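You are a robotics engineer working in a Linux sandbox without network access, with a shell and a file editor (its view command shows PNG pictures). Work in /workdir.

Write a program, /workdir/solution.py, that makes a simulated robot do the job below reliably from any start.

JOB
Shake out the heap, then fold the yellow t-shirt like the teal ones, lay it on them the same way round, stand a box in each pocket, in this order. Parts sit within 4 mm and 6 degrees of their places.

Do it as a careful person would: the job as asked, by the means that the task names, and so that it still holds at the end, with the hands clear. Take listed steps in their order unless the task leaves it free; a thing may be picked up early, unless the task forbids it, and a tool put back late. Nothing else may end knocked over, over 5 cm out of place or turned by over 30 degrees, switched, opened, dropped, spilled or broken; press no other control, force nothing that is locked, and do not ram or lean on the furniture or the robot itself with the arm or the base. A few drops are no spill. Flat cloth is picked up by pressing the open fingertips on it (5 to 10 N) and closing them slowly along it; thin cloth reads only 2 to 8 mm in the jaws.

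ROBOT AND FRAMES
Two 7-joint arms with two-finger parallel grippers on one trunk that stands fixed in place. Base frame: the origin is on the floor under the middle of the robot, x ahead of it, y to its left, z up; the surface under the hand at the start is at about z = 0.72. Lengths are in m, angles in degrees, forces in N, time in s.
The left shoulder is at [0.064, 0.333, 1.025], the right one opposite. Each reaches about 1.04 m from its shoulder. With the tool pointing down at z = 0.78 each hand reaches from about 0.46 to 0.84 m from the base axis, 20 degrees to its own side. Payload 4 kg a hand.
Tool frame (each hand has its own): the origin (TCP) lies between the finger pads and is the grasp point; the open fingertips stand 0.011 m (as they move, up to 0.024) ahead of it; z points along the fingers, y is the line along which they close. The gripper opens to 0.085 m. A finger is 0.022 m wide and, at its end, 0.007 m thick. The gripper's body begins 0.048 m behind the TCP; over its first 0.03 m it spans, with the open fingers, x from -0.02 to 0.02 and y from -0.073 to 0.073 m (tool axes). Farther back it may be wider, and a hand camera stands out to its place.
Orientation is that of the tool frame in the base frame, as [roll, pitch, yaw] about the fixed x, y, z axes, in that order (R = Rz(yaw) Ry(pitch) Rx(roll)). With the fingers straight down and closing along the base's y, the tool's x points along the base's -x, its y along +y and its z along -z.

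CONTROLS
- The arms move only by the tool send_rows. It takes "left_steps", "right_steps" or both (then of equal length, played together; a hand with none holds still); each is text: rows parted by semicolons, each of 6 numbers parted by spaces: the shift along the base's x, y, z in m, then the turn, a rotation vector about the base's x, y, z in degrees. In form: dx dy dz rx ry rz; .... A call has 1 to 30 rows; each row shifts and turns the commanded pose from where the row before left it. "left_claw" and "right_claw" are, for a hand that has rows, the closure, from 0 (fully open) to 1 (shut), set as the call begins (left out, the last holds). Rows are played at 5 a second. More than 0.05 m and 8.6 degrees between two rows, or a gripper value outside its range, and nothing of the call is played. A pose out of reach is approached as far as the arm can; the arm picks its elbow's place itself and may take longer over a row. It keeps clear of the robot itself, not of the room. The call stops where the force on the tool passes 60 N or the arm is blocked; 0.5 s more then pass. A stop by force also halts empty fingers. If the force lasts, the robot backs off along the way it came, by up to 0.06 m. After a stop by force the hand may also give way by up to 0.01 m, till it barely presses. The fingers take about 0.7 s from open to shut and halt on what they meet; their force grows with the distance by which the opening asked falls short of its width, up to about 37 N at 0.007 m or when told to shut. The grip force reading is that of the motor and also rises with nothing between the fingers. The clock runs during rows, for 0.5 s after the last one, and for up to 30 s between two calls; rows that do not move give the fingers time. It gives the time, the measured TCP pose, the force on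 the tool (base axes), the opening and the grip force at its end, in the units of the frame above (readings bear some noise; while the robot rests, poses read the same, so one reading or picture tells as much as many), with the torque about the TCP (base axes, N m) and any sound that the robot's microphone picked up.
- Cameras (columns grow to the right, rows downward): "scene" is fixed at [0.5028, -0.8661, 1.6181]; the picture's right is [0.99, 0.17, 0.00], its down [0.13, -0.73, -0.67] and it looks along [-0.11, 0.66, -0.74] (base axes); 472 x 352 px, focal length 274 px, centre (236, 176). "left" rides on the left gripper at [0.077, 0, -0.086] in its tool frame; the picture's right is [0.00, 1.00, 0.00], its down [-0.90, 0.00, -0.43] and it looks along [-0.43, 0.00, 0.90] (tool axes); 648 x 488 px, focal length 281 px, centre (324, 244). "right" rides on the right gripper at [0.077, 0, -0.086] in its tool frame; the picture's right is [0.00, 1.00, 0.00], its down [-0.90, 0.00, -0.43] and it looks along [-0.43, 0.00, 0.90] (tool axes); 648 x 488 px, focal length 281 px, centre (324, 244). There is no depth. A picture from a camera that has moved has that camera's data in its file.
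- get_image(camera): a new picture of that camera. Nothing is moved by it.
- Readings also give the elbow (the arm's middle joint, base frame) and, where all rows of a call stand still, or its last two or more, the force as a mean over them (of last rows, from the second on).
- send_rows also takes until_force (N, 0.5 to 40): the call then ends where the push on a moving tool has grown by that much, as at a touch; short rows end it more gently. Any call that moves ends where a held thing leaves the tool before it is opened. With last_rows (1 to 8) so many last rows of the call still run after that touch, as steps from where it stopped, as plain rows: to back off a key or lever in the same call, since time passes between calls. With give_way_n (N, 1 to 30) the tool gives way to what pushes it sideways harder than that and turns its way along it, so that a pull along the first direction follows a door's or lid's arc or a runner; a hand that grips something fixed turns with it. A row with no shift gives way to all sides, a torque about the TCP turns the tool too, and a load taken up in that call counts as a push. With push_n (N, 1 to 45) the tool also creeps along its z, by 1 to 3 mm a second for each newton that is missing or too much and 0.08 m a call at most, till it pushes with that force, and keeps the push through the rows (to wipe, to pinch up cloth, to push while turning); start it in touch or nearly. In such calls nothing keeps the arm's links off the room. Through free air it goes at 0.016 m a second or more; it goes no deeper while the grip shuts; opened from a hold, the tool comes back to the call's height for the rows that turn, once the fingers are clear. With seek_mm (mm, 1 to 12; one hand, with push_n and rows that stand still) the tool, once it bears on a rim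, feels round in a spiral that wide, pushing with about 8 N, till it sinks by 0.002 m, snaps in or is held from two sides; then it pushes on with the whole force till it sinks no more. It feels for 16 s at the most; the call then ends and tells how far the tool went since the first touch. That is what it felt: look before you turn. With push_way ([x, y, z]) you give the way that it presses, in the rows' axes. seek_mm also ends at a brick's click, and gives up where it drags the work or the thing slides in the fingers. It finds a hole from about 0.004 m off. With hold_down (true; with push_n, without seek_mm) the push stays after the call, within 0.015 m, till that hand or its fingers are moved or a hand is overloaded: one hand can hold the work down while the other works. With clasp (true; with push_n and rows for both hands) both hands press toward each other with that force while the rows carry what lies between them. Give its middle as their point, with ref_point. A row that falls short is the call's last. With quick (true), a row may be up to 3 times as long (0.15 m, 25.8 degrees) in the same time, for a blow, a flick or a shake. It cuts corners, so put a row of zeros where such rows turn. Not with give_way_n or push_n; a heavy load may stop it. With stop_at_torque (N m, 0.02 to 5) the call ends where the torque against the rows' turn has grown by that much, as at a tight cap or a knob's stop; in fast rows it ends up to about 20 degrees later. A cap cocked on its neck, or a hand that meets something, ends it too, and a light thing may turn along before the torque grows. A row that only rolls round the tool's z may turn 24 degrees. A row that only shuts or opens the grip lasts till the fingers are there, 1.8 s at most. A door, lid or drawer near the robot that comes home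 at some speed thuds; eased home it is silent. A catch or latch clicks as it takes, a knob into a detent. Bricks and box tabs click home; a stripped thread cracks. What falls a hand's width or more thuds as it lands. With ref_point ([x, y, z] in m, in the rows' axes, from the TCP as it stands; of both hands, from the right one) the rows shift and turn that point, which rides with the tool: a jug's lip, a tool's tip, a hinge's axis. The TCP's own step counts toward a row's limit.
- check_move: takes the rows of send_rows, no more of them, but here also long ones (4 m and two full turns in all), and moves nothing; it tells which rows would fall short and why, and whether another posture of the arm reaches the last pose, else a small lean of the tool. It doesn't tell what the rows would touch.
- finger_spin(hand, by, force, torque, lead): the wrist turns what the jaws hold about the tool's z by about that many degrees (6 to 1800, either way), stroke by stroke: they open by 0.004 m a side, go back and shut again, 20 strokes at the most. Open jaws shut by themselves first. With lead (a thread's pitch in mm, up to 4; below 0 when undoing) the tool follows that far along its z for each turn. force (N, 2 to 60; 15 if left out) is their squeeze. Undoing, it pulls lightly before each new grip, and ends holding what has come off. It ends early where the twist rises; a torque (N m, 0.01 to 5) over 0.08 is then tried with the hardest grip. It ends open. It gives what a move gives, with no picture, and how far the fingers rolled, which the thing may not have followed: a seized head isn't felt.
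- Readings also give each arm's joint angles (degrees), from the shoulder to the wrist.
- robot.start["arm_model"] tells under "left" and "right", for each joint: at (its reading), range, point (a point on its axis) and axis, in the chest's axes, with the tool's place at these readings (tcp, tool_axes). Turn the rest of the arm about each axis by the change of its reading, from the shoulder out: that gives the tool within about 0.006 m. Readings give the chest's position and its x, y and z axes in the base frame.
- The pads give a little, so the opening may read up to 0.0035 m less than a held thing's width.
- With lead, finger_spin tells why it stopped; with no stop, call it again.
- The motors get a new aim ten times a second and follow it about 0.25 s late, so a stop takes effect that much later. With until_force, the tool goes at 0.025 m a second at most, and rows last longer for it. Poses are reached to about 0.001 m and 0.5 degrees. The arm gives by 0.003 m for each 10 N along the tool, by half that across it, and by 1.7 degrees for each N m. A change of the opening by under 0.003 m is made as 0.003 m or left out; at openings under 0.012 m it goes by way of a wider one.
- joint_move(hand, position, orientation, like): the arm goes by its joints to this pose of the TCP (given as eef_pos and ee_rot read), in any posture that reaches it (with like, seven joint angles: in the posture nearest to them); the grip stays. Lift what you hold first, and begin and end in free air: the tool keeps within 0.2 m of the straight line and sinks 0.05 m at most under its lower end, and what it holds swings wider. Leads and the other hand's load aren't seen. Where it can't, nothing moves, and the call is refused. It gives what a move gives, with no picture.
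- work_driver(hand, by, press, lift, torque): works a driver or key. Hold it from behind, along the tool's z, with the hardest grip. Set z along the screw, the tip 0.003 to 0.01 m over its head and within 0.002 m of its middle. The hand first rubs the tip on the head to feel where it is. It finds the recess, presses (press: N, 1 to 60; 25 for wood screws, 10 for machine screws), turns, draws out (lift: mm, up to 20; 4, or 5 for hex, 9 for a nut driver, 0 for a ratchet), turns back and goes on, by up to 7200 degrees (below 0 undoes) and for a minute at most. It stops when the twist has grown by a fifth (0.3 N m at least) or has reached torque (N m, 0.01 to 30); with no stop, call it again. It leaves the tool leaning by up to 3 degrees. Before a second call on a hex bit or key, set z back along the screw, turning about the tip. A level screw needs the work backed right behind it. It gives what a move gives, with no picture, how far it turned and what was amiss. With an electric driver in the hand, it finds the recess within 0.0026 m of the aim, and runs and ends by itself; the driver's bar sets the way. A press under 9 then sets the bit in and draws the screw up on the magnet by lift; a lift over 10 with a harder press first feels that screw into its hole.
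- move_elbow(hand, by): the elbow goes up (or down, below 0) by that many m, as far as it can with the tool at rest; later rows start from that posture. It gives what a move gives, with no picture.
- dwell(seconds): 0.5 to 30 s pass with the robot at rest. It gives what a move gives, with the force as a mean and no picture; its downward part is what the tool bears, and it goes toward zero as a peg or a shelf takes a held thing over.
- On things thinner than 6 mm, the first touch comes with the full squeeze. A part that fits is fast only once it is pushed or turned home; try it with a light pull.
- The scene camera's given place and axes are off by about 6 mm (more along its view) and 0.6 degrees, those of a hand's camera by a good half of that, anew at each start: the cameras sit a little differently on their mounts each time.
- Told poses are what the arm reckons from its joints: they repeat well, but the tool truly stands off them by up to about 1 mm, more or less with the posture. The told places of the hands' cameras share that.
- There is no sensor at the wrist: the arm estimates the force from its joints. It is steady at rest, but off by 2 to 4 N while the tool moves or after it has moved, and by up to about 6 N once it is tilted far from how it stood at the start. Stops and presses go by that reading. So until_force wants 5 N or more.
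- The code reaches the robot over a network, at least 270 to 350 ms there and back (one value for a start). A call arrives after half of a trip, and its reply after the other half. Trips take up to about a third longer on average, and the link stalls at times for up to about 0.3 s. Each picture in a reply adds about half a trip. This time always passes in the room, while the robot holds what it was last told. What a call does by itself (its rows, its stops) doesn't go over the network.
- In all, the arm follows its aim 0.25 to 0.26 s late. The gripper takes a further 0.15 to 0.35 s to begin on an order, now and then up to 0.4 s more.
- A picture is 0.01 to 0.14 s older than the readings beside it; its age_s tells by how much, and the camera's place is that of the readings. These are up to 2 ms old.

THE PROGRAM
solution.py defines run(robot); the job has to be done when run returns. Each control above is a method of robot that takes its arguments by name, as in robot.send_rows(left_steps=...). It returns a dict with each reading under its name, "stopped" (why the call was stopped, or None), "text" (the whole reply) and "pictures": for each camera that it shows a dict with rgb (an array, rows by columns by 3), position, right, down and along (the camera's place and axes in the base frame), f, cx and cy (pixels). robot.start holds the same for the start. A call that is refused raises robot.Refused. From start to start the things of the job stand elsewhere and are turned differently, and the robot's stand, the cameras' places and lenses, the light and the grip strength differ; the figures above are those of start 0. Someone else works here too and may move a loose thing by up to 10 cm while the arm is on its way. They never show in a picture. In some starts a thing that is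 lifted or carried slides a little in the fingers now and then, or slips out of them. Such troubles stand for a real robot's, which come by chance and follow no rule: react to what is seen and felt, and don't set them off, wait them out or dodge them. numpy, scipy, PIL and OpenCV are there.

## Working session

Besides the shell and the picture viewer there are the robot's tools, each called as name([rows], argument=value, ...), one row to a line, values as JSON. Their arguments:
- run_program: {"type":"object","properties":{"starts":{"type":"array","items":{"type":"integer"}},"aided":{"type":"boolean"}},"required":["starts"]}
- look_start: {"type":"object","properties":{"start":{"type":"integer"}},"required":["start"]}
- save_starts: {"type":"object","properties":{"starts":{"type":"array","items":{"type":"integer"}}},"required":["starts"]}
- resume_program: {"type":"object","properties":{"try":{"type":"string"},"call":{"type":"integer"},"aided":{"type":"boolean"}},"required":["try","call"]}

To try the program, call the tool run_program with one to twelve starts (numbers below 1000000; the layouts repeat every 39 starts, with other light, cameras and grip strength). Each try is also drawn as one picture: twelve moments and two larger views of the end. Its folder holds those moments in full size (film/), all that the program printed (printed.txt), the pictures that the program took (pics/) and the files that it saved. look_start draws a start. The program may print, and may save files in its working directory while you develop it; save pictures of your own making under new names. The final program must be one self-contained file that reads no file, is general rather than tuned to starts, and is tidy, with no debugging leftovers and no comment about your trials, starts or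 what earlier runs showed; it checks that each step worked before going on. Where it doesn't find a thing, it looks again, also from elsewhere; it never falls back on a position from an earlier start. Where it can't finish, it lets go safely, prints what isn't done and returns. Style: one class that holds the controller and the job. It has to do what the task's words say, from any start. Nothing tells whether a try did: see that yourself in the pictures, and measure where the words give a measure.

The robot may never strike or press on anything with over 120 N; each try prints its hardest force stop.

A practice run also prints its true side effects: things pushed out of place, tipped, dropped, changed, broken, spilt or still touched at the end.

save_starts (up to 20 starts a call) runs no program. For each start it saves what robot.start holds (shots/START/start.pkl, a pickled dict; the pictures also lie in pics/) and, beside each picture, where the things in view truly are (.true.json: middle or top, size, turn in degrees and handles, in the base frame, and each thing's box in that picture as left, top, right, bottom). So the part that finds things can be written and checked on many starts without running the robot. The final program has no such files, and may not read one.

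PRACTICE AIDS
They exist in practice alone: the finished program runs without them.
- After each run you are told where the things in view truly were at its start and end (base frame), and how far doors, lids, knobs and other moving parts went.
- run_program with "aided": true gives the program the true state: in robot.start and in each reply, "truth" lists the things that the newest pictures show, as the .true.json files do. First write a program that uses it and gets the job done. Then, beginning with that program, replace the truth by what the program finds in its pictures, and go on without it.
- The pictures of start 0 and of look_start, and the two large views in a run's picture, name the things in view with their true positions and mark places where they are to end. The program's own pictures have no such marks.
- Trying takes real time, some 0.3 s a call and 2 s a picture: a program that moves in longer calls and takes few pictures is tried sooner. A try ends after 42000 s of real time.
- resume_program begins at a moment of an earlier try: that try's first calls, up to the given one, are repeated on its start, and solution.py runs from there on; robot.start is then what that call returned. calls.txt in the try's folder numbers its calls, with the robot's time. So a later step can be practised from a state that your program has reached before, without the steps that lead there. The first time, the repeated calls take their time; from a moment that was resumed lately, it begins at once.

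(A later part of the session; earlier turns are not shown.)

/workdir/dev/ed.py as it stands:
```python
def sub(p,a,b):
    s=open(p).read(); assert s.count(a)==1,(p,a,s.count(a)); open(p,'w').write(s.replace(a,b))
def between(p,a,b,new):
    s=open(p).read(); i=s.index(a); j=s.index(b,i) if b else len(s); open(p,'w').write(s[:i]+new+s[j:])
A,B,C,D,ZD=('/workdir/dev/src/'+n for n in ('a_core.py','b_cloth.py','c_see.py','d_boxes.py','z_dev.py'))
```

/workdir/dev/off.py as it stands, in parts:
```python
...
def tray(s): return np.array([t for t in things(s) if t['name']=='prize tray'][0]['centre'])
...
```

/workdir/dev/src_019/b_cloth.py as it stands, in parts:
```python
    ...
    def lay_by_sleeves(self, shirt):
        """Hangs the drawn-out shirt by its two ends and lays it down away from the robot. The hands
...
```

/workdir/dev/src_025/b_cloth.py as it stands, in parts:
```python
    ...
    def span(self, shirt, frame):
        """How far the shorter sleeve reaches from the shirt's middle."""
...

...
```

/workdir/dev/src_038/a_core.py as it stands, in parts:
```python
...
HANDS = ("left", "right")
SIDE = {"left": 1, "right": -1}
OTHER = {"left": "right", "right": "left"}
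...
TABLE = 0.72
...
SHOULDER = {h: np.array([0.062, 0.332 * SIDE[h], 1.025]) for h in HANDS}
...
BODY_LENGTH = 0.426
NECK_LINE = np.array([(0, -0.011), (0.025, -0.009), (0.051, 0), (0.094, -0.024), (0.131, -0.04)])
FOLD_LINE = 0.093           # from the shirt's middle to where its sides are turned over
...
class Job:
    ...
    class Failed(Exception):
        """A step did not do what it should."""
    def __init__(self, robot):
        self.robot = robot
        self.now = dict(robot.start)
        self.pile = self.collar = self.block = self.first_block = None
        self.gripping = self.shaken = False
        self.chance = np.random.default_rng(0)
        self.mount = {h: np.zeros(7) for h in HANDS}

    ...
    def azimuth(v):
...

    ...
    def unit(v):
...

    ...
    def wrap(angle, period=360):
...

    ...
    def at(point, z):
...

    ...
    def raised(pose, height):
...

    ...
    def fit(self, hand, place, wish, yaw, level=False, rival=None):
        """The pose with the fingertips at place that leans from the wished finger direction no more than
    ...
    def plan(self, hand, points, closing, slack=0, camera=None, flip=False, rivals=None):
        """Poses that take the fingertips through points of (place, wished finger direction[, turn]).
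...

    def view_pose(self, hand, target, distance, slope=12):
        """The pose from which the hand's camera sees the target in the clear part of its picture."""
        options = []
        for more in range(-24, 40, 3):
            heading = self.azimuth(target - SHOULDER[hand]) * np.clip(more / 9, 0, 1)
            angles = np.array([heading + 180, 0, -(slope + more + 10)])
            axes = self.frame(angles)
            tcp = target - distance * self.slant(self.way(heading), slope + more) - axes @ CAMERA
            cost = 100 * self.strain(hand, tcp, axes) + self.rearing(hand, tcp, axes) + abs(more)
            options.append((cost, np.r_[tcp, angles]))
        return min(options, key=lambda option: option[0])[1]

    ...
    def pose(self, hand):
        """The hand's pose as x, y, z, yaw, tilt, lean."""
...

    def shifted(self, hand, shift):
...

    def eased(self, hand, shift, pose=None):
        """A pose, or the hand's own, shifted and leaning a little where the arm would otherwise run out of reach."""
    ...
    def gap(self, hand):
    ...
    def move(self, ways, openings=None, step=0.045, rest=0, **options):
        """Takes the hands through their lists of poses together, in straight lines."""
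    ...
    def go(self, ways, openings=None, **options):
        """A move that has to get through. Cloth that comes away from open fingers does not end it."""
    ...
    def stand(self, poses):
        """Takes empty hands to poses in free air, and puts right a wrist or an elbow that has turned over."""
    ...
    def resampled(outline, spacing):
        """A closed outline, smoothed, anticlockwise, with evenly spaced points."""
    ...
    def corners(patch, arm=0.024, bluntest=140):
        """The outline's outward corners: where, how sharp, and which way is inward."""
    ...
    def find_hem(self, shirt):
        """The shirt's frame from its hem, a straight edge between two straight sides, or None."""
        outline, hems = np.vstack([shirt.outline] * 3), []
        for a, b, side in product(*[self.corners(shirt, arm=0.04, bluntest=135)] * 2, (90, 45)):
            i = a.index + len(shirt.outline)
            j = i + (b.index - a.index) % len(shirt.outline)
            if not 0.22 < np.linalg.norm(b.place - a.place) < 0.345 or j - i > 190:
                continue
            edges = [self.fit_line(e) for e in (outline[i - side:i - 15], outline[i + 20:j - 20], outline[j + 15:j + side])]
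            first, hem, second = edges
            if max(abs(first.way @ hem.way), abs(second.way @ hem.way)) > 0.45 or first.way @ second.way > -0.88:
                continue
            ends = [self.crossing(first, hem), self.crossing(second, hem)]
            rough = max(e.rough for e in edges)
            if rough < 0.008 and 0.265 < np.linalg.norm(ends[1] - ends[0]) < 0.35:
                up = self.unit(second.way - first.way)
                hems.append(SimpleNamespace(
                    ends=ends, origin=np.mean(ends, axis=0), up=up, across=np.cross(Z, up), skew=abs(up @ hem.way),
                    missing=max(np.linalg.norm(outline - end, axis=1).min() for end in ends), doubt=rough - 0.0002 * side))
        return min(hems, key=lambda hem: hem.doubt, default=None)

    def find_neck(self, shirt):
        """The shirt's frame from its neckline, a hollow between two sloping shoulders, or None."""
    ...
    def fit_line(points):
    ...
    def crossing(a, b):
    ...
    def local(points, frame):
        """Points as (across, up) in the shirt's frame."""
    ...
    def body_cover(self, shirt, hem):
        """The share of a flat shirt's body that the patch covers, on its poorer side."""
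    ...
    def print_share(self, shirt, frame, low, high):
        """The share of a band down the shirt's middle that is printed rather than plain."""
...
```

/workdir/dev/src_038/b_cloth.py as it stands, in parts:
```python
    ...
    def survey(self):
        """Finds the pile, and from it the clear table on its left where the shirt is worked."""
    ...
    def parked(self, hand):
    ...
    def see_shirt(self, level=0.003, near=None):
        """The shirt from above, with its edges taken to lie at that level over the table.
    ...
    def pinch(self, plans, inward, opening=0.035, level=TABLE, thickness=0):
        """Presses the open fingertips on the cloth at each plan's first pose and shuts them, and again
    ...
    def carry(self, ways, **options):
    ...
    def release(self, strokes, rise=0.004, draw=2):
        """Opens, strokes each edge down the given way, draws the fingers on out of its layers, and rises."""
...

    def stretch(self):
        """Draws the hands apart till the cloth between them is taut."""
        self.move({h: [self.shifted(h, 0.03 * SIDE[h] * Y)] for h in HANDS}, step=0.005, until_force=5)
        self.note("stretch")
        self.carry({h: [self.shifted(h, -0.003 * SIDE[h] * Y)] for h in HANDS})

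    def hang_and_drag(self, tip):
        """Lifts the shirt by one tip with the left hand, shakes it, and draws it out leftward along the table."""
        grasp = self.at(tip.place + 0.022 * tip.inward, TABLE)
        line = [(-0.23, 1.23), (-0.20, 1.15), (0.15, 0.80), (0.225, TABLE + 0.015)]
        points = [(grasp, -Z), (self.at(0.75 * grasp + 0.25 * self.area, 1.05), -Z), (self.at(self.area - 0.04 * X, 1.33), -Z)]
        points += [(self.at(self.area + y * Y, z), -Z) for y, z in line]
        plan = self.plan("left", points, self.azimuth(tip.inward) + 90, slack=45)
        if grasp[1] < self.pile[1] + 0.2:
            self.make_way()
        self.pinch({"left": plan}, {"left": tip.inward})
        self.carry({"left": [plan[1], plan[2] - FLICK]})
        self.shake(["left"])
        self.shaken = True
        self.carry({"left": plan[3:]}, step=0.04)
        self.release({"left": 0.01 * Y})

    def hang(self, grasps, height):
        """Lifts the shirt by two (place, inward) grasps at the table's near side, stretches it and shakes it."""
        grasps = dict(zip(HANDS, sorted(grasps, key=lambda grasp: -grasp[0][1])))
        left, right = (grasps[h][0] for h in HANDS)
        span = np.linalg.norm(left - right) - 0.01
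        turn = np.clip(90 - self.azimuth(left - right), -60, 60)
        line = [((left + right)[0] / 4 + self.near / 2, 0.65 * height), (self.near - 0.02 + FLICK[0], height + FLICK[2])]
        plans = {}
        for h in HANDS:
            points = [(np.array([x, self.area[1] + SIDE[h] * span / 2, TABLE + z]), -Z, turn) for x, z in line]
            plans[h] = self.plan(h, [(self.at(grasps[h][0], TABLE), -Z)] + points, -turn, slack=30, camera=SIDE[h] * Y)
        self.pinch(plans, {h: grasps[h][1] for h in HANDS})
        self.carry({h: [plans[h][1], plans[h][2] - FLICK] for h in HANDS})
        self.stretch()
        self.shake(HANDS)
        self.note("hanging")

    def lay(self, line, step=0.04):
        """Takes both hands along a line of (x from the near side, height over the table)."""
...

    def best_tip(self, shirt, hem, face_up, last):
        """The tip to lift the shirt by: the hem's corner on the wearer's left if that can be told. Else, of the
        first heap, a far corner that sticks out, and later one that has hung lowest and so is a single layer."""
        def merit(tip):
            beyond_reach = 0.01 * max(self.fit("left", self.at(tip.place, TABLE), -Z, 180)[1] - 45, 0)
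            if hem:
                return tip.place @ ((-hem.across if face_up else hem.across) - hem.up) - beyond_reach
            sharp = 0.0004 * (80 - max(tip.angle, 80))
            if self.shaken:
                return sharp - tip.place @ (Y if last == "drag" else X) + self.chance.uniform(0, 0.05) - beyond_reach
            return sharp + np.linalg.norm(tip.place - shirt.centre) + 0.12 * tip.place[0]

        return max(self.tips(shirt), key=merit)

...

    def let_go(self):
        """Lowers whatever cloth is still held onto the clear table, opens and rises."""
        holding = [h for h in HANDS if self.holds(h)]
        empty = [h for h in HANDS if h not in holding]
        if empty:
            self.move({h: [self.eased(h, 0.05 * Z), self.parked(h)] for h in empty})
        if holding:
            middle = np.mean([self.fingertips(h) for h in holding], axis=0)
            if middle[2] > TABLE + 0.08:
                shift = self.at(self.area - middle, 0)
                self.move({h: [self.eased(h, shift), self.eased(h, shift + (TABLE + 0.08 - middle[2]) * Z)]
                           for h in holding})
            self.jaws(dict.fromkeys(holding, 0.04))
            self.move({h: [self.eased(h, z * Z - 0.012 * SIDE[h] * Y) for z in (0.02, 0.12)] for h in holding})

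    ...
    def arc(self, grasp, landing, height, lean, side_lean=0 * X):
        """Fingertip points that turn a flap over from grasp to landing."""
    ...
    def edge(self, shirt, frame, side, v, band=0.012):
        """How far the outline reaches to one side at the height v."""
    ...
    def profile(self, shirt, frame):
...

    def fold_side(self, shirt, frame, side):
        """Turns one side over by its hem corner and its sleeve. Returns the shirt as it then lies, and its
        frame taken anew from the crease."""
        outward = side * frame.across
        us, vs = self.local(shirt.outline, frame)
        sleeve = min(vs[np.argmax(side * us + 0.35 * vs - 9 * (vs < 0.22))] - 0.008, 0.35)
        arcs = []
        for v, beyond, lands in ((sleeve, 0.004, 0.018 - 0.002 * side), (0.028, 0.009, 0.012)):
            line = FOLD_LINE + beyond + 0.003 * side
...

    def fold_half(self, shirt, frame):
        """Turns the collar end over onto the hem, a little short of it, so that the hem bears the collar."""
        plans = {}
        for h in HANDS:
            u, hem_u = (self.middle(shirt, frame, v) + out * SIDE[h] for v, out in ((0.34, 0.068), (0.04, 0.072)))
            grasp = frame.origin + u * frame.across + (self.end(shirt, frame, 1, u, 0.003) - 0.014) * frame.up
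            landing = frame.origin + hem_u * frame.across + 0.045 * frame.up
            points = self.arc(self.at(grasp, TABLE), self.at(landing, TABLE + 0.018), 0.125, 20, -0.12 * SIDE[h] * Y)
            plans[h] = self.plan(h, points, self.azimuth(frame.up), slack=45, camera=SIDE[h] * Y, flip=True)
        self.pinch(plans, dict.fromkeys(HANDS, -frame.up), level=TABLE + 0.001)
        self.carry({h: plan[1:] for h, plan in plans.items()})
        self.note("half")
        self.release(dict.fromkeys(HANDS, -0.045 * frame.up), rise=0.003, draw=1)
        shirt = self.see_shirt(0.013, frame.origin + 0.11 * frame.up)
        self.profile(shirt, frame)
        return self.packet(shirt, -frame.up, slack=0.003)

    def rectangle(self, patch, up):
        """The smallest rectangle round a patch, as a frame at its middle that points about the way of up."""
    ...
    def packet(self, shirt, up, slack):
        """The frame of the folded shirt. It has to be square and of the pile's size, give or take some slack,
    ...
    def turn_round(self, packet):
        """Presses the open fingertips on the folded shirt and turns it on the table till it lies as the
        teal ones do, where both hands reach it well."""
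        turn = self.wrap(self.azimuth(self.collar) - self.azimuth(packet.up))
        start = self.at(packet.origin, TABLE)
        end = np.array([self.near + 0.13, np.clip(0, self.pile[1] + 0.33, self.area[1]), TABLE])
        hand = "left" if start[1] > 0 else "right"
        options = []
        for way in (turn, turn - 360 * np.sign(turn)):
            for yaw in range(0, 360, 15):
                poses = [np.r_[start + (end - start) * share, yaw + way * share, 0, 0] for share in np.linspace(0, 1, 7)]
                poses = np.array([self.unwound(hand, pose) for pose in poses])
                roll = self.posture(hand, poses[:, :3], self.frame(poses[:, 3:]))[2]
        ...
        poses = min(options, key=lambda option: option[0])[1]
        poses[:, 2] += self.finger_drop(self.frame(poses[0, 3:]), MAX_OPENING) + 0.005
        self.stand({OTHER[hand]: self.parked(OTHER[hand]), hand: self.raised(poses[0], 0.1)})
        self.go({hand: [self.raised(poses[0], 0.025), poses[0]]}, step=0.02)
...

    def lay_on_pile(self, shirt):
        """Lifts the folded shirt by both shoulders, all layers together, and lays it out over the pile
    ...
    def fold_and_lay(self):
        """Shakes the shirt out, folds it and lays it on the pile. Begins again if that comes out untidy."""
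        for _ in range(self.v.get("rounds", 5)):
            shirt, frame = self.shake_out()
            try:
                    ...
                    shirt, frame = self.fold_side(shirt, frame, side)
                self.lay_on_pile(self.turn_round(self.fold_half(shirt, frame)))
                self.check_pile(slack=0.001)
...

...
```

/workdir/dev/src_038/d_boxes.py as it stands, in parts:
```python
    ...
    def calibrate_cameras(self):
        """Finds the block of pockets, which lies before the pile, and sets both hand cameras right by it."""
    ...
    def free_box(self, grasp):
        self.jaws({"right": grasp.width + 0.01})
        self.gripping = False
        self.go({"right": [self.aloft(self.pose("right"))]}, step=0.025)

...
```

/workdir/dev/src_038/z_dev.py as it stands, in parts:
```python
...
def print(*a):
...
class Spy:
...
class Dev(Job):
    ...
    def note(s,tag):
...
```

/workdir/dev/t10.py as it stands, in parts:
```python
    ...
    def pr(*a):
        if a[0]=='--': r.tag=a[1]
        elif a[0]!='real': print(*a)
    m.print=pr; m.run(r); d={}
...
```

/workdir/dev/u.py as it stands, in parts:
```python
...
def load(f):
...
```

```bash
cd /workdir/dev; cat > e2.py <<'E'
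from ed import *
sub(A,'self.gripping = self.shaken = False','self.gripping = False')
between(A,'            ends = [self.crossing(first','        return min(hems','''            ends = [self.crossing(first, hem), self.crossing(second, hem)]
            rough = max(e.rough for e in edges)
            if rough < 0.008 and 0.265 < np.linalg.norm(ends[1] - ends[0]) < 0.35:
                up = self.unit(second.way - first.way)
                tips = [SimpleNamespace(place=end, inward=self.unit(up + sign * hem.way)) for end, sign in zip(ends, (1, -1))]
                missing = max(np.linalg.norm(outline - end, axis=1).min() for end in ends)
                hems.append(SimpleNamespace(
                    tips=tips, origin=np.mean(ends, axis=0), up=up, across=np.cross(Z, up),
                    square=missing < 0.02 and abs(up @ hem.way) < 0.1, doubt=rough - 0.0002 * side))
''')
between(B,'    def stretch(self)','    def hang_and_drag','''    def stretch(self, span):
        """Draws the hands apart till the cloth between them is taut, as it should be at about that span."""
        way = max((span - (self.pose("left") - self.pose("right"))[1]) / 2, 0.03)
        self.move({h: [self.shifted(h, way * SIDE[h] * Y)] for h in HANDS}, step=0.005, until_force=5)
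        self.note("stretch")
        self.carry({h: [self.shifted(h, -0.003 * SIDE[h] * Y)] for h in HANDS})

''')
sub(B,'''        self.shaken = True
''','')
sub(B,'if grasp[1] < self.pile[1] + 0.2:','if grasp[1] < self.pile[1] + 0.24:')
sub(B,'''    def hang(self, grasps, height):
        """Lifts the shirt by two (place, inward) grasps at the table's near side, stretches it and shakes it."""
        grasps = dict(zip(HANDS, sorted(grasps, key=lambda grasp: -grasp[0][1])))
        left, right = (grasps[h][0] for h in HANDS)
''','''    def hang(self, tips, inset, height, taut):
        """Lifts the shirt by two tips at the table's near side, stretches it and shakes it."""
        tips = dict(zip(HANDS, sorted(tips, key=lambda tip: -tip.place[1])))
        left, right = grasps = [self.at(tips[h].place + inset * tips[h].inward, TABLE) for h in HANDS]
''')
sub(B,'''        for h in HANDS:
            points = [(np.array([x, self.area[1] + SIDE[h] * span / 2, TABLE + z]), -Z, turn) for x, z in line]
            plans[h] = self.plan(h, [(self.at(grasps[h][0], TABLE), -Z)] + points, -turn, slack=30, camera=SIDE[h] * Y)
        self.pinch(plans, {h: grasps[h][1] for h in HANDS})
''','''        for h, grasp in zip(HANDS, grasps):
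            points = [(np.array([x, self.area[1] + SIDE[h] * span / 2, TABLE + z]), -Z, turn) for x, z in line]
            plans[h] = self.plan(h, [(grasp, -Z)] + points, -turn, slack=30, camera=SIDE[h] * Y)
        self.pinch(plans, {h: tips[h].inward for h in HANDS})
''')
sub(B,'        self.stretch()\n','        self.stretch(taut)\n')
between(B,'    def best_tip','    def let_go','''    def lay_by_sleeves(self, *tips):
        """Hangs the shirt by two tips far apart, at best the sleeves, and lays it down away from the robot.
        The hands back up as they land, so that the collar, which hangs over, comes to lie outward."""
        self.hang(tips, inset=0.02, height=0.40, taut=0.46)
        self.lay([(-0.06, 0.33), (0.17, 0.11), (0.24, 0.09)])
        self.lay([(0.24, 0.085), (0.235, 0.06), (0.205, 0.012), (0.25, 0.012)], step=0.025)
        self.release(dict.fromkeys(HANDS, 0 * X))

    def lay_by_hem(self, *tips):
        """Hangs the shirt by the hem's corners, so that any tuck falls out, and lays it down toward the robot.
        The hands near each other as they let go, since a taut hem stays on fingers that have got inside it."""
        self.hang(tips, inset=0.026, height=0.47, taut=0.32)
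        self.lay([(0.37, 0.47), (0.4, 0.42), (0.1, 0.06), (0.035, 0.012)])
        self.release({h: -0.022 * X - 0.014 * SIDE[h] * Y for h in HANDS}, draw=1.7)

    def flat_frame(self, shirt, hem):
        """The shirt's frame if its body lies open and square from the hem to the collar, else None."""
        if not hem.square or hem.up[0] < 0.8 or self.body_cover(shirt, hem) < 0.94:
            return None
        neck = self.find_neck(shirt)
        up = self.unit(neck.origin - hem.origin) if neck else hem.up
        frame = SimpleNamespace(origin=hem.origin, up=up, across=np.cross(Z, up))
        lack = max(BODY_LENGTH + np.interp(abs(u), *NECK_LINE.T) - self.end(shirt, frame, 1, u, 0.005)
                   for u in np.linspace(-0.12, 0.12, 9))
        self.note(f"flat lack={lack:.3f} bent={up @ hem.across:.3f}")
        return frame if lack < 0.018 and abs(up @ hem.across) < 0.07 else None

    def next_step(self, shirt, hem, face_up, done):
        """What to do with a shirt that does not lie flat yet, and by which tips. It comes to lie on its face
        if the left hand has the wearer's left side. What has hung lowest is a tip of a single layer."""
        tips = self.corners(shirt)
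        tips = tips if len(tips) > 1 else self.corners(shirt, bluntest=179)

        def outermost(way):
            return max(tips, key=lambda tip: tip.place @ way)

        def apart(tip, other):
            return np.linalg.norm(tip.place - other.place)

        def merit(tip):
            sharp = 0.0004 * (80 - max(tip.angle, 80))
            if done == ["heap"]:
                return sharp + np.linalg.norm(tip.place - shirt.centre) + 0.12 * tip.place[0]
            beyond_reach = 0.01 * max(self.fit("left", self.at(tip.place, TABLE), -Z, 180)[1] - 45, 0)
            way = {"fold": Y - X, "drag": -Y}.get(done[-1], -X)
            return sharp + tip.place @ way + self.chance.uniform(0, 0.03) - beyond_reach

        if hem and done != ["heap"]:
            sleeves = [outermost(side * hem.across + 0.3 * hem.up) for side in (1, -1)]
            if face_up or hem.up[0] < 0.8 or len(done) > 6:
                return "drag", [sleeves[face_up]]
            if done[-1] == "hem" and (hem.square or done[-2] == "hem"):
                return "sleeves", sleeves
            return "hem", hem.tips
        if done == ["drag"] and np.ptp(shirt.outline[:, 1]) > 0.38:
            return "sleeves", [outermost(Y), max(tips, key=lambda tip: apart(tip, outermost(Y)) - 0.27 * tip.place[0])]
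        if done == ["drag", "sleeves"] and shirt.area > 0.044:
            lowest = outermost(-X)
            if any(0.065 < apart(tip, lowest) < 0.1 for tip in tips):       # the two corners of a cuff
                return "sleeves", [lowest, max(tips, key=lambda tip: apart(tip, lowest))]
            if 0.17 < apart(outermost(Y), lowest) < 0.34:
                return "hem", [lowest, outermost(Y)]
        return "drag", [max(tips, key=merit)]

    def shake_out(self, state):
        """Works the shirt, a "heap" or a failed "fold", till it lies flat on its face, collar away.
        Returns it, and its frame."""
        steps = {"drag": self.hang_and_drag, "sleeves": self.lay_by_sleeves, "hem": self.lay_by_hem}
        done = [state]
        for _ in range(self.v.get("turns", 24)):
            shirt = self.see_shirt()
            hem = self.find_hem(shirt)
            face_up = bool(hem and self.body_cover(shirt, hem) > 0.88 and self.print_share(shirt, hem, 0.15, 0.35) > 0.02)
            self.note(f"state {done} area={shirt.area:.3f} up={face_up} " + (f"square={hem.square} cover={self.body_cover(shirt, hem):.3f}" if hem else ""))
            if hem and not face_up and done != ["heap"] and (frame := self.flat_frame(shirt, hem)):
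                return shirt, frame
            step, tips = self.next_step(shirt, hem, face_up, done)
            try:
                steps[step](*tips)
                done = [step] if step == "drag" else done + [step]
            except self.Failed as trouble:
                print(trouble)
                self.let_go()
                done = done if done == ["heap"] else done + ["failed"]
        raise self.Failed("the shirt would not lie flat")

''')
between(B,'    def fold_side','    def fold_half','''    def see_crease(self, frame, side):
        """The shirt with one side turned over, and its frame taken anew from that crease."""
        shirt, outward = self.see_shirt(0.008, frame.origin + 0.21 * frame.up), side * frame.across
        self.profile(shirt, frame)
        crease = self.fit_line(np.array([frame.origin + v * frame.up + self.edge(shirt, frame, side, v) * outward
                                         for v in np.arange(0.03, 0.38, 0.03)]))
        if crease.rough > 0.012 or abs((crease.middle - frame.origin) @ outward - FOLD_LINE) > 0.035:
            raise self.Failed("the side is not folded straight")
        across = np.cross(Z, crease.way)
        frame = SimpleNamespace(origin=crease.middle - side * FOLD_LINE * across, up=crease.way, across=across)
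        frame.origin += self.end(shirt, frame, -1, 0, 0.03) * frame.up
        return shirt, frame

    def fold_side(self, shirt, frame, side):
        """Turns one side over by its hem corner and its sleeve: first the right one (side -1), then the left."""
        outward = side * frame.across
        us, vs = self.local(shirt.outline, frame)
        sleeve = min(vs[np.argmax(side * us + 0.35 * vs - 9 * (vs < 0.22))] - 0.008, 0.35)
        arcs = []
        for v, beyond, lands in ((sleeve, 0.004, 0.018 + 0.002 * side), (0.028, 0.009, 0.012)):
            line = FOLD_LINE + beyond - 0.003 * side
            u = self.edge(shirt, frame, side, v, 0.004) - 0.014
            base = self.at(frame.origin + v * frame.up, TABLE)
            arcs.append(self.arc(base + u * outward, base + (2 * line - u + 0.012) * outward + lands * Z,
                                 0.75 * (u - line), 45))
        far, near = HANDS[::side]
        plans = {}
        for h, points in ((far, arcs[0]), (near, arcs[1])) * 2:
            plans[h] = self.plan(h, points, self.azimuth(outward), camera=X, rivals=plans.get(OTHER[h]))
        self.go({far: [self.eased(far, 0.2 * Z, plans[far][0])] * 2,
                 near: [self.eased(near, shift, plans[near][0]) for shift in (0.07 * Z - 0.16 * outward, 0.02 * Z)]})
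        self.pinch(plans, dict.fromkeys(HANDS, -outward))
        self.carry({h: plan[1:] for h, plan in plans.items()})
        self.release(dict.fromkeys(HANDS, -0.03 * outward))
        self.go({far: [self.eased(far, 0.14 * Z + 0.22 * side * Y)]})
        return self.see_crease(frame, side)

    def bring_into_reach(self, shirt, frame):
        """Where the right hand could not take the hem's left corner squarely, both press on the folded
        right side and slide the shirt toward the tray."""
        x, y, _ = frame.origin + 0.028 * frame.up + (self.edge(shirt, frame, 1, 0.028) - 0.014) * frame.across - SHOULDER["right"]
        shift = min(y - np.sqrt(0.69 ** 2 - x ** 2), shirt.outline[:, 1].min() - self.pile[1] - 0.155)
        if shift < 0.035:
            return shirt, frame
        plans = {}
        for h, v in (("right", 0.32), ("left", 0.06)):
            place = self.at(frame.origin + v * frame.up - (FOLD_LINE - 0.03) * frame.across, TABLE + 0.0025)
            plans[h] = self.plan(h, [(place, -Z), (place - shift * Y, -Z)], self.azimuth(frame.up), slack=90, camera=X - SIDE[h] * Y)
        self.go({h: [self.eased(h, 0.2 * Z, plans[h][0])] + [self.raised(plans[h][0], z) for z in (0.03, 0.01, 0)] for h in HANDS},
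                dict.fromkeys(HANDS, 0.02))
        self.note("slide")
        self.go({h: plans[h][1:] for h in HANDS}, step=0.02)
        self.note("slid")
        self.go({h: [self.eased(h, 0.11 * Z)] for h in HANDS})
        self.go({"right": [self.eased("right", 0.14 * Z - 0.22 * Y)]})
        frame.origin -= shift * Y
        return self.see_crease(frame, -1)

''')
between(B,'        turn = self.wrap(self.azimuth(self.collar) - self.azimuth(packet.up))\n        start','        poses[:, 2] +=','''        start = self.at(packet.origin, TABLE)
        end = np.array([self.near + 0.13, np.clip(0, self.pile[1] + 0.33, self.area[1]), TABLE])
        hand = "left" if start[1] > 0 else "right"
        turn = self.wrap(self.azimuth(self.collar) - self.azimuth(packet.up) - 180) - 180 * SIDE[hand]
        yaw = self.azimuth(packet.up) + 58 * SIDE[hand]
        poses = np.linspace(np.r_[start, yaw, 0, 0], np.r_[end, yaw + turn, 0, 0], 7)
''')
sub(B,'''teal ones do, where both hands reach it well."""''','''teal ones do, where both hands reach it well. The fingers stand aslant and turn the way that
        draws the crease and the collar along rather than pushes them."""''')
between(B,'        for _ in range(self.v.get("rounds", 5)):','                self.lay_on_pile','''        for state in ["heap"] + ["fold"] * self.v.get("rounds", 4):
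            shirt, frame = self.shake_out(state)
            try:
                self.profile(shirt, frame)
                shirt, frame = self.bring_into_reach(*self.fold_side(shirt, frame, -1))
                shirt, frame = self.fold_side(shirt, frame, 1)
''')
E
python3 e2.py && cat > src/x6.py <<'E'
def shape(J,poly,o,up):
    ac=np.cross(Z,up); P=np.array([o+u*ac+v*up for u,v in poly]); out=J.resampled(np.vstack([np.linspace(a,b,60) for a,b in zip(P,np.roll(P,-1,0))]),0.002)
    return SimpleNamespace(outline=out,points=out,centre=out.mean(0),area=abs(cv2.contourArea(np.float32(poly)))),SimpleNamespace(origin=o.copy(),up=up,across=ac)
def run(robot):
    J=Dev(Spy(robot)); J.robot.cloth=False; print('real',time.time())
    J.v={}; J.find_badge=lambda *a:[0,-.07]
    J.survey(); J.calibrate_cameras(); J.see_shirt(); J.note('views')
    J.holds=lambda h:J.gap(h)<.02; J.print_share=lambda *a:1; J.profile=lambda *a:0; J.stretch=lambda s:0; J.find_pile=lambda *a:0; J.sticking_out=lambda *a:0
    T=[(-.158,0),(.158,0),(.158,.26),(.18,.26),(.2,.33),(.131,.386),(.051,.426),(0,.415),(-.051,.426),(-.131,.386),(-.2,.33),(-.18,.26),(-.158,.26)]
    o=np.array([J.near+.01,J.area[1],.72]); S=lambda poly,o=o:shape(J,poly,o,X)
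    box=[(-.095,0),(.095,0),(.095,.215),(-.095,.215)]
    look=lambda:J.stand({'left':J.view_pose('left',J.area,.58),'right':J.parked('right')})
    Q=[]; J.see_shirt=lambda *a:(look(),Q[0])[1]
    tip=lambda p,a:SimpleNamespace(place=np.array(p),inward=J.way(a))
    def step(tag,fn,*q):
        Q[:]=q; print('--',tag)
        try: return fn()
        except J.Failed as e: print('FAILED',tag,e); J.let_go()
        finally: look()
    look()
    step('hem',lambda:J.lay_by_hem(tip(o+.16*Y,-45),tip(o-.16*Y,45)))
    for tag,o2 in (('',o),('far ',o+.035*X+.01*Y)):
        if tag: T[4]=(.24,.32); T[-3]=(-.24,.32)
        flat,f=S(T,o2); J.see_crease=lambda fr,side:(look(),(S([(np.clip(u,-.093,.085 if side>0 else 1),v) for u,v in T],fr.origin)[0],fr))[1]
        sh,f=step(tag+'side-1',lambda:J.fold_side(flat,f,-1)); sh,f=step(tag+'slide',lambda:J.bring_into_reach(sh,f)); print('shift',(f.origin-o2)[1].round(3))
        sh,f=step(tag+'side1',lambda:J.fold_side(sh,f,1)); step(tag+'half',lambda:J.fold_half(sh,f),S(box,f.origin)[0])
        step(tag+'spin',lambda:J.turn_round(J.rectangle(shape(J,box,f.origin,J.way(8 if tag else -8))[0],-X)),0)
    step('lay',lambda:J.lay_on_pile(S(box,np.array([J.near+.02,np.clip(0,J.pile[1]+.33,J.area[1]),.72]))[0]))
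    J.stand({'left':J.parked('left')})
    step('drag pile',lambda:J.hang_and_drag(tip(J.pile+[-.11,.09,0],-45)))
    step('drag sleeve',lambda:J.hang_and_drag(tip(o+[.33,-.2,0],100)))
    step('drag near',lambda:J.hang_and_drag(tip(o+[0,.09,0],-45)))
    step('sleeves',lambda:J.lay_by_sleeves(tip(o+[.33,-.2,0],100),tip(o+[.33,.2,0],-100)))
    step('diag',lambda:J.lay_by_sleeves(tip(o+[.02,.1,0],-20),tip(o+[.25,-.24,0],90)))
    step('diag hem',lambda:J.lay_by_hem(tip(o+[.04,.12,0],0),tip(o+[.24,.24,0],-100)))
    J.note('end'); print('real',time.time())
E
sed -i "s/elif a\[0\]!='real': print(\*a)/elif a[0]!='real' and (a[0]!='shift' or a[1]): print(*a)/" t10.py
for s in 2 32 11 21 6 24; do python3 t10.py $s x6.py .135 > /tmp/t10_$s.txt 2>&1 & done; wait; cat /tmp/t10_{2,32,11,21,6,24}.txt | cut -c1-200
```

```text
shift -0.152
shift -0.162
2
   [ 0.46 -0.08]
   diag hem lay_by_hem/hang/pinch row 29/30 clear 0.106 Lu Rf
   diag hem lay_by_hem/hang/pinch row 1/6 clear 0.112 Lu Rf
   diag hem lay_by_hem/hang/carry row 7/30 clear 0.093 Lu Rf
   j2 33 [('diag hem', 'carry', 'l', -23), ('diag hem', 'shake', 'l', -23), ('hem', 'carry', 'l', -18), ('hem', 'shake', 'l', -18)]
shift -0.094
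shift -0.126
32
   [ 0.56 -0.18]
   slide bring_into_reach row 3/3 clear 0.130 Lf Rf
   diag hem lay_by_hem/hang/carry row 18/30 clear 0.124 Lf Rf
   j2 15 [('hem', 'shake', 'l', -15), ('diag hem', 'shake', 'l', -15), ('hem', 'carry', 'l', -14), ('diag hem', 'carry', 'l', -14)]
shift -0.075
shift -0.111
11
   [ 0.61 -0.23]
   slide bring_into_reach row 4/4 clear 0.133 Lf Rf
   slide bring_into_reach row 3/3 clear 0.126 Lf Rf
   far slide bring_into_reach row 6/6 clear 0.113 Lf Rf
   far slide bring_into_reach row 3/3 clear 0.099 Lf Rf
   far slide bring_into_reach row 1/6 clear 0.130 Lf Rf
   diag hem lay_by_hem/hang/carry row 15/30 clear 0.118 Lf Rf
   j2 15 [('hem', 'shake', 'l', -7), ('hem', 'carry', 'l', -5), ('diag hem', 'shake', 'l', -5), ('diag hem', 'carry', 'l', -4)]
21
   [ 0.46 -0.58]
   j2 40 [('hem', 'carry', 'r', -24), ('hem', 'shake', 'r', -24), ('diag hem', 'carry', 'r', -22), ('diag hem', 'shake', 'r', -22)]
6
   [ 0.41 -0.38]
   j2 48 [('hem', 'carry', 'l', -26), ('hem', 'shake', 'l', -26), ('diag', 'shake', 'l', -25), ('sleeves', 'shake', 'l', -23)]
24
   [ 0.56 -0.38]
   j2 28 [('hem', 'carry', 'l', -10), ('hem', 'shake', 'l', -10), ('sleeves', 'carry', 'l', -7), ('diag', 'carry', 'l', -7)]
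```

```bash
cd /workdir/dev; cat > e3.py <<'E'
from ed import *
sub(A,'    def view_pose','''    def plan_both(self, points, closing, slack=0, camera=None):
        """Plans for both hands whose arms keep clear of each other. The cameras look outward unless told."""
        plans = {}
        for h in list(points) * 2:
            plans[h] = self.plan(h, points[h], closing, slack, SIDE[h] * Y if camera is None else camera, rivals=plans.get(OTHER[h]))
        return plans

    def view_pose''')
between(B,'        plans = {}\n        for h, grasp in zip(HANDS, grasps)','        self.pinch(plans, {h: tips','''        points = {h: [(grasp, -Z)] + [(np.array([x, self.area[1] + SIDE[h] * span / 2, TABLE + z]), -Z, turn) for x, z in line]
                  for h, grasp in zip(HANDS, grasps)}
        plans = self.plan_both(points, -turn, slack=30)
''')
between(B,'        plans = {}\n        for h, points in ((far','        self.go({far: [self.eased(far, 0.2','''        plans = self.plan_both({far: arcs[0], near: arcs[1]}, self.azimuth(outward), camera=X)
''')
between(B,'        plans = {}\n        for h, v in (("right", 0.32)','        self.note("slide")','''        places = {h: self.at(frame.origin + v * frame.up - (FOLD_LINE - 0.03) * frame.across, TABLE + 0.0025)
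                  for h, v in (("right", 0.32), ("left", 0.06))}
        plans = self.plan_both({h: [(place, -Z), (place - shift * Y, -Z)] for h, place in places.items()},
                               self.azimuth(frame.across), camera=X)
        self.go({"right": [self.eased("right", 0.2 * Z, plans["right"][0])] * 2,
                 "left": [self.eased("left", way, plans["left"][0]) for way in (0.07 * Z + 0.16 * Y, 0.05 * Z)]})
        self.go({h: [self.raised(plans[h][0], z) for z in (0.04, 0.01, 0)] for h in HANDS}, dict.fromkeys(HANDS, 0.01))
''')
sub(B,'''        self.go({h: [self.eased(h, 0.11 * Z)] for h in HANDS})
        self.go({"right": [self.eased("right", 0.14 * Z - 0.22 * Y)]})
''','''        self.go({h: [self.eased(h, 0.07 * Z)] for h in HANDS})
        self.go({"right": [self.eased("right", 0.18 * Z - 0.15 * Y)]})
''')
sub(B,'''        self.note("slide")''','''        self.note("slide"); print("plan", *[np.round(np.array(plans[h]) * [1e3, 1e3, 1e3, 1, 1, 1]).astype(int).tolist() for h in HANDS])''')
E
python3 e3.py; for s in 2 32 11 1 6 21; do python3 t10.py $s x6.py .135 > /tmp/t10_$s.txt 2>&1 & done; wait; cat /tmp/t10_{2,32,11,1,6,21}.txt | grep -v j2| cut -c1-200
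```

```text
plan [[364, 257, 747, 180, 0, -9], [367, 105, 746, 180, 0, 0]] [[617, 256, 749, 180, -3, -27], [629, 100, 747, 180, -12, 6]]
shift -0.152
plan [[396, 267, 748, 180, 0, -15], [402, 105, 746, 180, 0, 0]] [[650, 265, 748, 180, -6, -33], [662, 96, 746, 180, -24, 0]]
shift -0.162
2
   [ 0.46 -0.08]
   diag hem lay_by_hem/hang/pinch row 29/30 clear 0.106 Lu Rf
   diag hem lay_by_hem/hang/pinch row 1/6 clear 0.112 Lu Rf
   diag hem lay_by_hem/hang/carry row 7/30 clear 0.093 Lu Rf
plan [[427, 157, 748, 180, 0, -12], [432, 63, 746, 180, 0, 0]] [[684, 157, 748, 180, 0, -21], [690, 61, 747, 180, -3, -6]]
shift -0.094
plan [[459, 167, 748, 180, 0, -21], [465, 44, 747, 180, 6, -6]] [[716, 167, 748, 180, 0, -30], [721, 41, 748, 180, 0, -15]]
shift -0.126
32
   [ 0.56 -0.18]
   diag hem lay_by_hem/hang/carry row 18/30 clear 0.124 Lf Rf
plan [[475, 107, 748, 180, 0, -18], [480, 33, 747, 180, 3, -6]] [[733, 107, 748, 180, 0, -24], [737, 30, 748, 180, -3, -12]]
shift -0.075
plan [[508, 117, 748, 180, 0, -24], [515, 8, 747, 180, 6, -6]] [[765, 117, 748, 180, 0, -33], [771, 5, 748, 180, -3, -15]]
shift -0.111
11
   [ 0.61 -0.23]
   diag hem lay_by_hem/hang/carry row 15/30 clear 0.118 Lf Rf
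plan [[462, 97, 748, 180, 0, -12], [466, 41, 747, 180, 0, -3]] [[720, 97, 748, 180, 0, -18], [724, 39, 748, 180, -6, -9]]
shift -0.056
1
   [ 0.56 -0.28]
6
   [ 0.41 -0.38]
21
   [ 0.46 -0.58]
```

```bash
cd /workdir/runs; for d in 038_start*; do grep -A6 "on pile" $d/log.txt | grep -E "on pile|packet" | sed 's/^#[0-9]* t=[0-9]* //' | tr '\n' ' ' | sed "s/^/$d /" | cut -c1-330; echo; done | grep start; grep -h "pic right open" 038_start{90,94,99,102,91}/log.txt | grep "top 0.[78][0-9]" | awk '$7>0.78' | cut -c1-250 | sort -u -k9,11
```

```text
038_start102 on pile [  9. -15.   4.   8.] packet [ 0.627 -0.383  0.779] -2 L=0.209 W=0.190 filled=0.94 u=0.000 d=0.049 room=-0.008 out=0.006 on pile [  6. -14.   2.   9.] packet [ 0.629 -0.384  0.779] -1 L=0.209 W=0.190 filled=0.94 u=0.000 d=0.047 room=-0.007 out=0.005 
038_start84 on pile [-4. -2.  3.  3.] packet [ 0.466 -0.377  0.779] -0 L=0.216 W=0.188 filled=0.90 u=-0.002 d=0.060 room=-0.015 out=0.010 
038_start87 on pile [-1. -9. 10.  4.] packet [ 0.519 -0.278  0.779] -3 L=0.211 W=0.189 filled=0.94 u=0.001 d=0.043 room=0.001 out=0.009 on pile [-4. -9. 10.  1.] packet [ 0.521 -0.278  0.779] -3 L=0.211 W=0.190 filled=0.94 u=0.001 d=0.043 room=-0.000 out=0.009 
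038_start89 on pile [-7. -3.  4. 21.] packet [ 0.662 -0.236  0.779] 0 L=0.211 W=0.208 filled=0.88 u=0.004 d=0.049 room=-0.003 out=0.014 
038_start90 on pile [-9. -7.  3.  4.] packet [ 0.564 -0.227  0.779] 0 L=0.205 W=0.190 filled=0.94 u=-0.004 d=0.033 room=0.008 out=0.006 on pile [-11.  -6.   8.  -1.] packet [ 0.564 -0.225  0.779] 0 L=0.205 W=0.190 filled=0.94 u=-0.005 d=0.033 room=0.007 out=0.006 
038_start91 on pile [-2. -2.  7.  8.] packet [ 0.516 -0.229  0.779] 0 L=0.218 W=0.198 filled=0.92 u=-0.003 d=0.045 room=-0.002 out=0.012 on pile [-4.  1. 11.  4.] packet [ 0.516 -0.228  0.779] -1 L=0.220 W=0.197 filled=0.92 u=-0.004 d=0.048 room=-0.001 out=0.012 
038_start94 on pile [ 2. -6.  8.  3.] packet [ 0.622 -0.326  0.779] -3 L=0.213 W=0.188 filled=0.94 u=0.001 d=0.049 room=-0.005 out=0.011 on pile [ 0. -7. 10. -2.] packet [ 0.624 -0.327  0.779] -3 L=0.214 W=0.188 filled=0.94 u=0.001 d=0.050 room=-0.007 out=0.013 
038_start99 on pile [ 17. -18.   3.  11.] packet [ 0.534 -0.588  0.779] -3 L=0.210 W=0.190 filled=0.92 u=0.001 d=0.041 room=0.000 out=0.010 
  #109 pic right open 0.29 top 0.799 mid [0.507, -0.226, 0.778] size [0.196 0.202] neck [0.611, -0.222, 0.772] [[0.608, -0.33, 0.772], [0.614, -0.134, 0.773], [0.412, -0.131, 0.778], [0.423, -0.324, 0.78]]
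  #397 pic right open 0.29 top 0.799 mid [0.508, -0.226, 0.778] size [0.196 0.201] neck [0.612, -0.222, 0.772] [[0.609, -0.33, 0.772], [0.614, -0.134, 0.773], [0.413, -0.131, 0.778], [0.423, -0.324, 0.78]]
  #107 pic right open 0.26 top 0.811 mid [0.526, -0.584, 0.779] size [0.19  0.189] neck [0.619, -0.583, 0.77] [[0.628, -0.501, 0.774], [0.439, -0.485, 0.779], [0.427, -0.674, 0.791], [0.615, -0.672, 0.782]]
  #109 pic right open 0.26 top 0.808 mid [0.557, -0.231, 0.778] size [0.17  0.203] neck [0.645, -0.236, 0.781] [[0.671, -0.311, 0.769], [0.664, -0.141, 0.773], [0.461, -0.139, 0.775], [0.466, -0.317, 0.774]]
  #107 pic right open 0.27 top 0.802 mid [0.613, -0.326, 0.778] size [0.194 0.188] neck [0.72, -0.323, 0.767] [[0.715, -0.238, 0.764], [0.521, -0.227, 0.773], [0.513, -0.415, 0.783], [0.702, -0.423, 0.777]]
  #321 pic right open 0.27 top 0.802 mid [0.614, -0.326, 0.778] size [0.195 0.188] neck [0.721, -0.323, 0.767] [[0.716, -0.238, 0.764], [0.521, -0.227, 0.773], [0.514, -0.415, 0.783], [0.703, -0.423, 0.777]]
  #107 pic right open 0.27 top 0.802 mid [0.619, -0.382, 0.778] size [0.2   0.187] neck [0.72, -0.383, 0.767] [[0.73, -0.304, 0.792], [0.531, -0.284, 0.789], [0.524, -0.471, 0.784], [0.716, -0.473, 0.771]]
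  #556 pic right open 0.27 top 0.802 mid [0.621, -0.383, 0.778] size [0.171 0.2  ] neck [0.722, -0.383, 0.767] [[0.717, -0.474, 0.771], [0.732, -0.304, 0.792], [0.533, -0.284, 0.789], [0.525, -0.471, 0.784]]
  #4 pic right open 0.21 top 0.831 mid [0.704, 0.183, 0.752] size [0.09  0.223] neck [0.718, 0.269, 0.725]
  #4 pic right open 0.21 top 0.831 mid [0.721, 0.595, 0.752] size [0.089 0.223] neck [0.715, 0.682, 0.725]
  #4 pic right open 0.21 top 0.831 mid [0.75, 0.55, 0.752] size [0.09  0.224] neck [0.767, 0.636, 0.725]
  #4 pic right open 0.21 top 0.831 mid [0.799, 0.408, 0.752] size [0.09  0.223] neck [0.819, 0.492, 0.725]
  #4 pic right open 0.2 top 0.831 mid [0.799, 0.473, 0.752] size [0.09  0.223] neck [0.815, 0.559, 0.725]
```

```bash
cd /workdir; python3 - <<'E'
import json
for t in json.load(open('shots/16/pics/000_scene.true.json'))['things']:
    if 'shirt' in t['name']: print({k:v for k,v in t.items() if k not in('box','handles')})
E
ls runs/038_start94; grep -i -n "shirt" runs/038_start94/*.txt | grep -v log.txt | cut -c1-700 | head
```

```text
{'name': 'yellow t-shirt', 'centre': [0.799, 0.473, 0.752], 'corners': [[0.913, 0.53, 0.728], [0.836, 0.576, 0.722], [0.705, 0.395, 0.723], [0.756, 0.368, 0.724]], 'top_z': 0.831, 'own_corners': [[0.809, 0.394, 0.721], [0.796, 0.466, 0.721], [0.893, 0.53, 0.721], [0.726, 0.413, 0.721]], 'lies_open': 0.2, 'neck': [0.815, 0.559, 0.725]}
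{'name': 'folded teal t-shirt', 'centre': [0.617, -0.328, 0.755], 'size': [0.189, 0.229, 0.021], 'yaw': -90.0, 'tilt': 0, 'foot_top_z': [0.745, 0.766]}
{'name': 'folded teal t-shirt', 'centre': [0.62, -0.332, 0.734], 'size': [0.189, 0.229, 0.021], 'yaw': -90.0, 'tilt': 0, 'foot_top_z': [0.722, 0.746]}
calls.txt
film
film.png
held.pkl
log.txt
pics
printed.txt
solution.py
```

```bash
cd /workdir/runs; for s in 99 102 94 90 91 87; do awk '/ spin /{f=1} f&&/ packet | pile | press | pinched | laid |!!/{print} /on pile/{exit}' 038_start$s/log.txt | sed 's/^#[0-9]* t=[0-9]* //; s/ j\[[^]]*\]//g; s/filled=[0-9.]* //' | cut -c1-170; echo; done
```

```text
packet [ 0.434 -0.127  0.733] 8 L=0.208 W=0.192 u=-0.007 d=0.036 room=0.004 out=0.007
pile [ 0.515 -0.58   0.766] 2.2 0.216 0.176
press | l [500, -49, 748, -82, 0, 6] F[0, 3, 7] gap 0.0483 | r [520, -186, 749, 98, 0, 6] F[-1, -1, 7] gap 0.0489
pinched | l [499, -50, 757, -82, 0, 6] F[0, 2, 2] gap 0.0049 | r [520, -187, 758, 99, 0, 6] F[-1, 0, -1] gap 0.0067
laid | l [560, -498, 798, -88, 45, 45] F[0, 0, 4] gap 0.0049 | r [569, -650, 804, 92, -18, 6] F[-1, -1, 0] gap 0.0065
on pile [ 17. -18.   3.  11.]

packet [ 0.493 -0.     0.733] 5 L=0.210 W=0.188 u=0.002 d=0.041 room=0.004 out=0.009
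pile [ 0.616 -0.38   0.766] 1.3 0.215 0.179
press | l [562, 76, 750, -85, 0, 6] F[-3, 2, 8] gap 0.0484 | r [577, -62, 749, 95, 0, 6] F[1, 0, 6] gap 0.0484
pinched | l [562, 75, 758, -84, 0, 6] F[-1, 0, 2] gap 0.0064 | r [577, -62, 758, 95, 0, 6] F[1, 1, 2] gap 0.0076
laid | l [662, -307, 804, -89, 27, 21] F[-2, 0, 3] gap 0.0060 | r [670, -449, 805, 91, -18, 6] F[0, 0, 4] gap 0.0076
on pile [  9. -15.   4.   8.]

packet [ 0.501 -0.002  0.733] 2 L=0.214 W=0.191 u=0.000 d=0.045 room=-0.005 out=0.014
pile [ 0.616 -0.328  0.766] 0.8 0.213 0.176
press | l [571, 70, 749, -87, 0, 6] F[-2, 1, 6] gap 0.0488 | r [576, -67, 748, 93, 0, 6] F[-1, 1, 7] gap 0.0484
pinched | l [570, 70, 758, -87, 0, 6] F[0, 1, 0] gap 0.0088 | r [575, -67, 757, 92, 0, 6] F[1, 2, 2] gap 0.0068
laid | l [661, -256, 804, -89, 24, 15] F[-4, 0, 1] gap 0.0085 | r [665, -398, 804, 91, -18, 6] F[0, 0, 2] gap 0.0065
on pile [ 2. -6.  8.  3.]

  #94 !! [] stopped in row 3 (left hand): the held thing left the tool; the commanded pose is now the  [26, 33, -6, 103, 4, 44, 84] [12, 17, -2, 78, 2, 78, -14]
packet [0.448 0.104 0.733] 3 L=0.210 W=0.188 u=-0.005 d=0.025 room=0.019 out=0.003
pile [ 0.565 -0.226  0.766] 0.0 0.214 0.176
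press | l [521, 178, 746, -87, 0, 6] F[-1, 1, 6] gap 0.0608 | r [530, 39, 746, 93, 0, 6] F[-1, 0, 7] gap 0.0612
pinched | l [521, 178, 755, -87, 0, 6] F[0, -2, 2] gap 0.0083 | r [530, 40, 756, 93, 0, 6] F[0, 2, 1] gap 0.0083
laid | l [610, -158, 804, -90, 18, 6] F[0, -1, 3] gap 0.0079 | r [611, -296, 805, 90, -18, 6] F[-4, 0, 4] gap 0.0076
on pile [-9. -7.  3.  4.]

  #94 !! [] stopped in row 3 (left hand): the held thing left the tool; the commanded pose is now the  [-7, 53, -68, 103, 55, 65, 38] [20, 15, 10, 81, -2, 81, -10]
packet [0.435 0.092 0.733] 5 L=0.208 W=0.194 u=0.001 d=0.036 room=0.006 out=0.004
pile [ 0.516 -0.228  0.766] 0.1 0.215 0.176
press | l [510, 168, 749, -85, 0, 6] F[0, 0, 9] gap 0.0486 | r [517, 30, 748, 95, 0, 6] F[0, 0, 6] gap 0.0483
pinched | l [510, 168, 758, -85, 0, 6] F[2, 0, 2] gap 0.0049 | r [517, 30, 757, 95, 0, 6] F[1, 1, -1] gap 0.0068
laid | l [572, -161, 804, -90, 18, 6] F[0, 1, 1] gap 0.0049 | r [567, -298, 804, 90, -18, 6] F[0, 0, -1] gap 0.0068
on pile [-2. -2.  7.  8.]

  #265 !! [] stopped in row 3 (left hand): the held thing left the tool; the commanded pose is now the  [3, 48, -56, 99, 46, 59, 40] [17, 14, 13, 82, -3, 80, -4]
packet [0.432 0.054 0.733] 6 L=0.203 W=0.187 u=0.005 d=0.033 room=-0.000 out=0.004
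pile [ 0.516 -0.279  0.766] 1.1 0.213 0.176
press | l [503, 130, 749, -84, 0, 6] F[-2, -1, 11] gap 0.0488 | r [519, -7, 749, 96, 0, 6] F[-1, -2, 6] gap 0.0488
pinched | l [502, 130, 757, -84, 0, 6] F[1, -2, 1] gap 0.0065 | r [519, -7, 757, 96, 0, 6] F[-2, -2, -2] gap 0.0076
laid | l [566, -210, 804, -89, 18, 6] F[0, -2, 1] gap 0.0065 | r [569, -349, 804, 91, -18, 6] F[1, 0, 0] gap 0.0072
on pile [-1. -9. 10.  4.]
```

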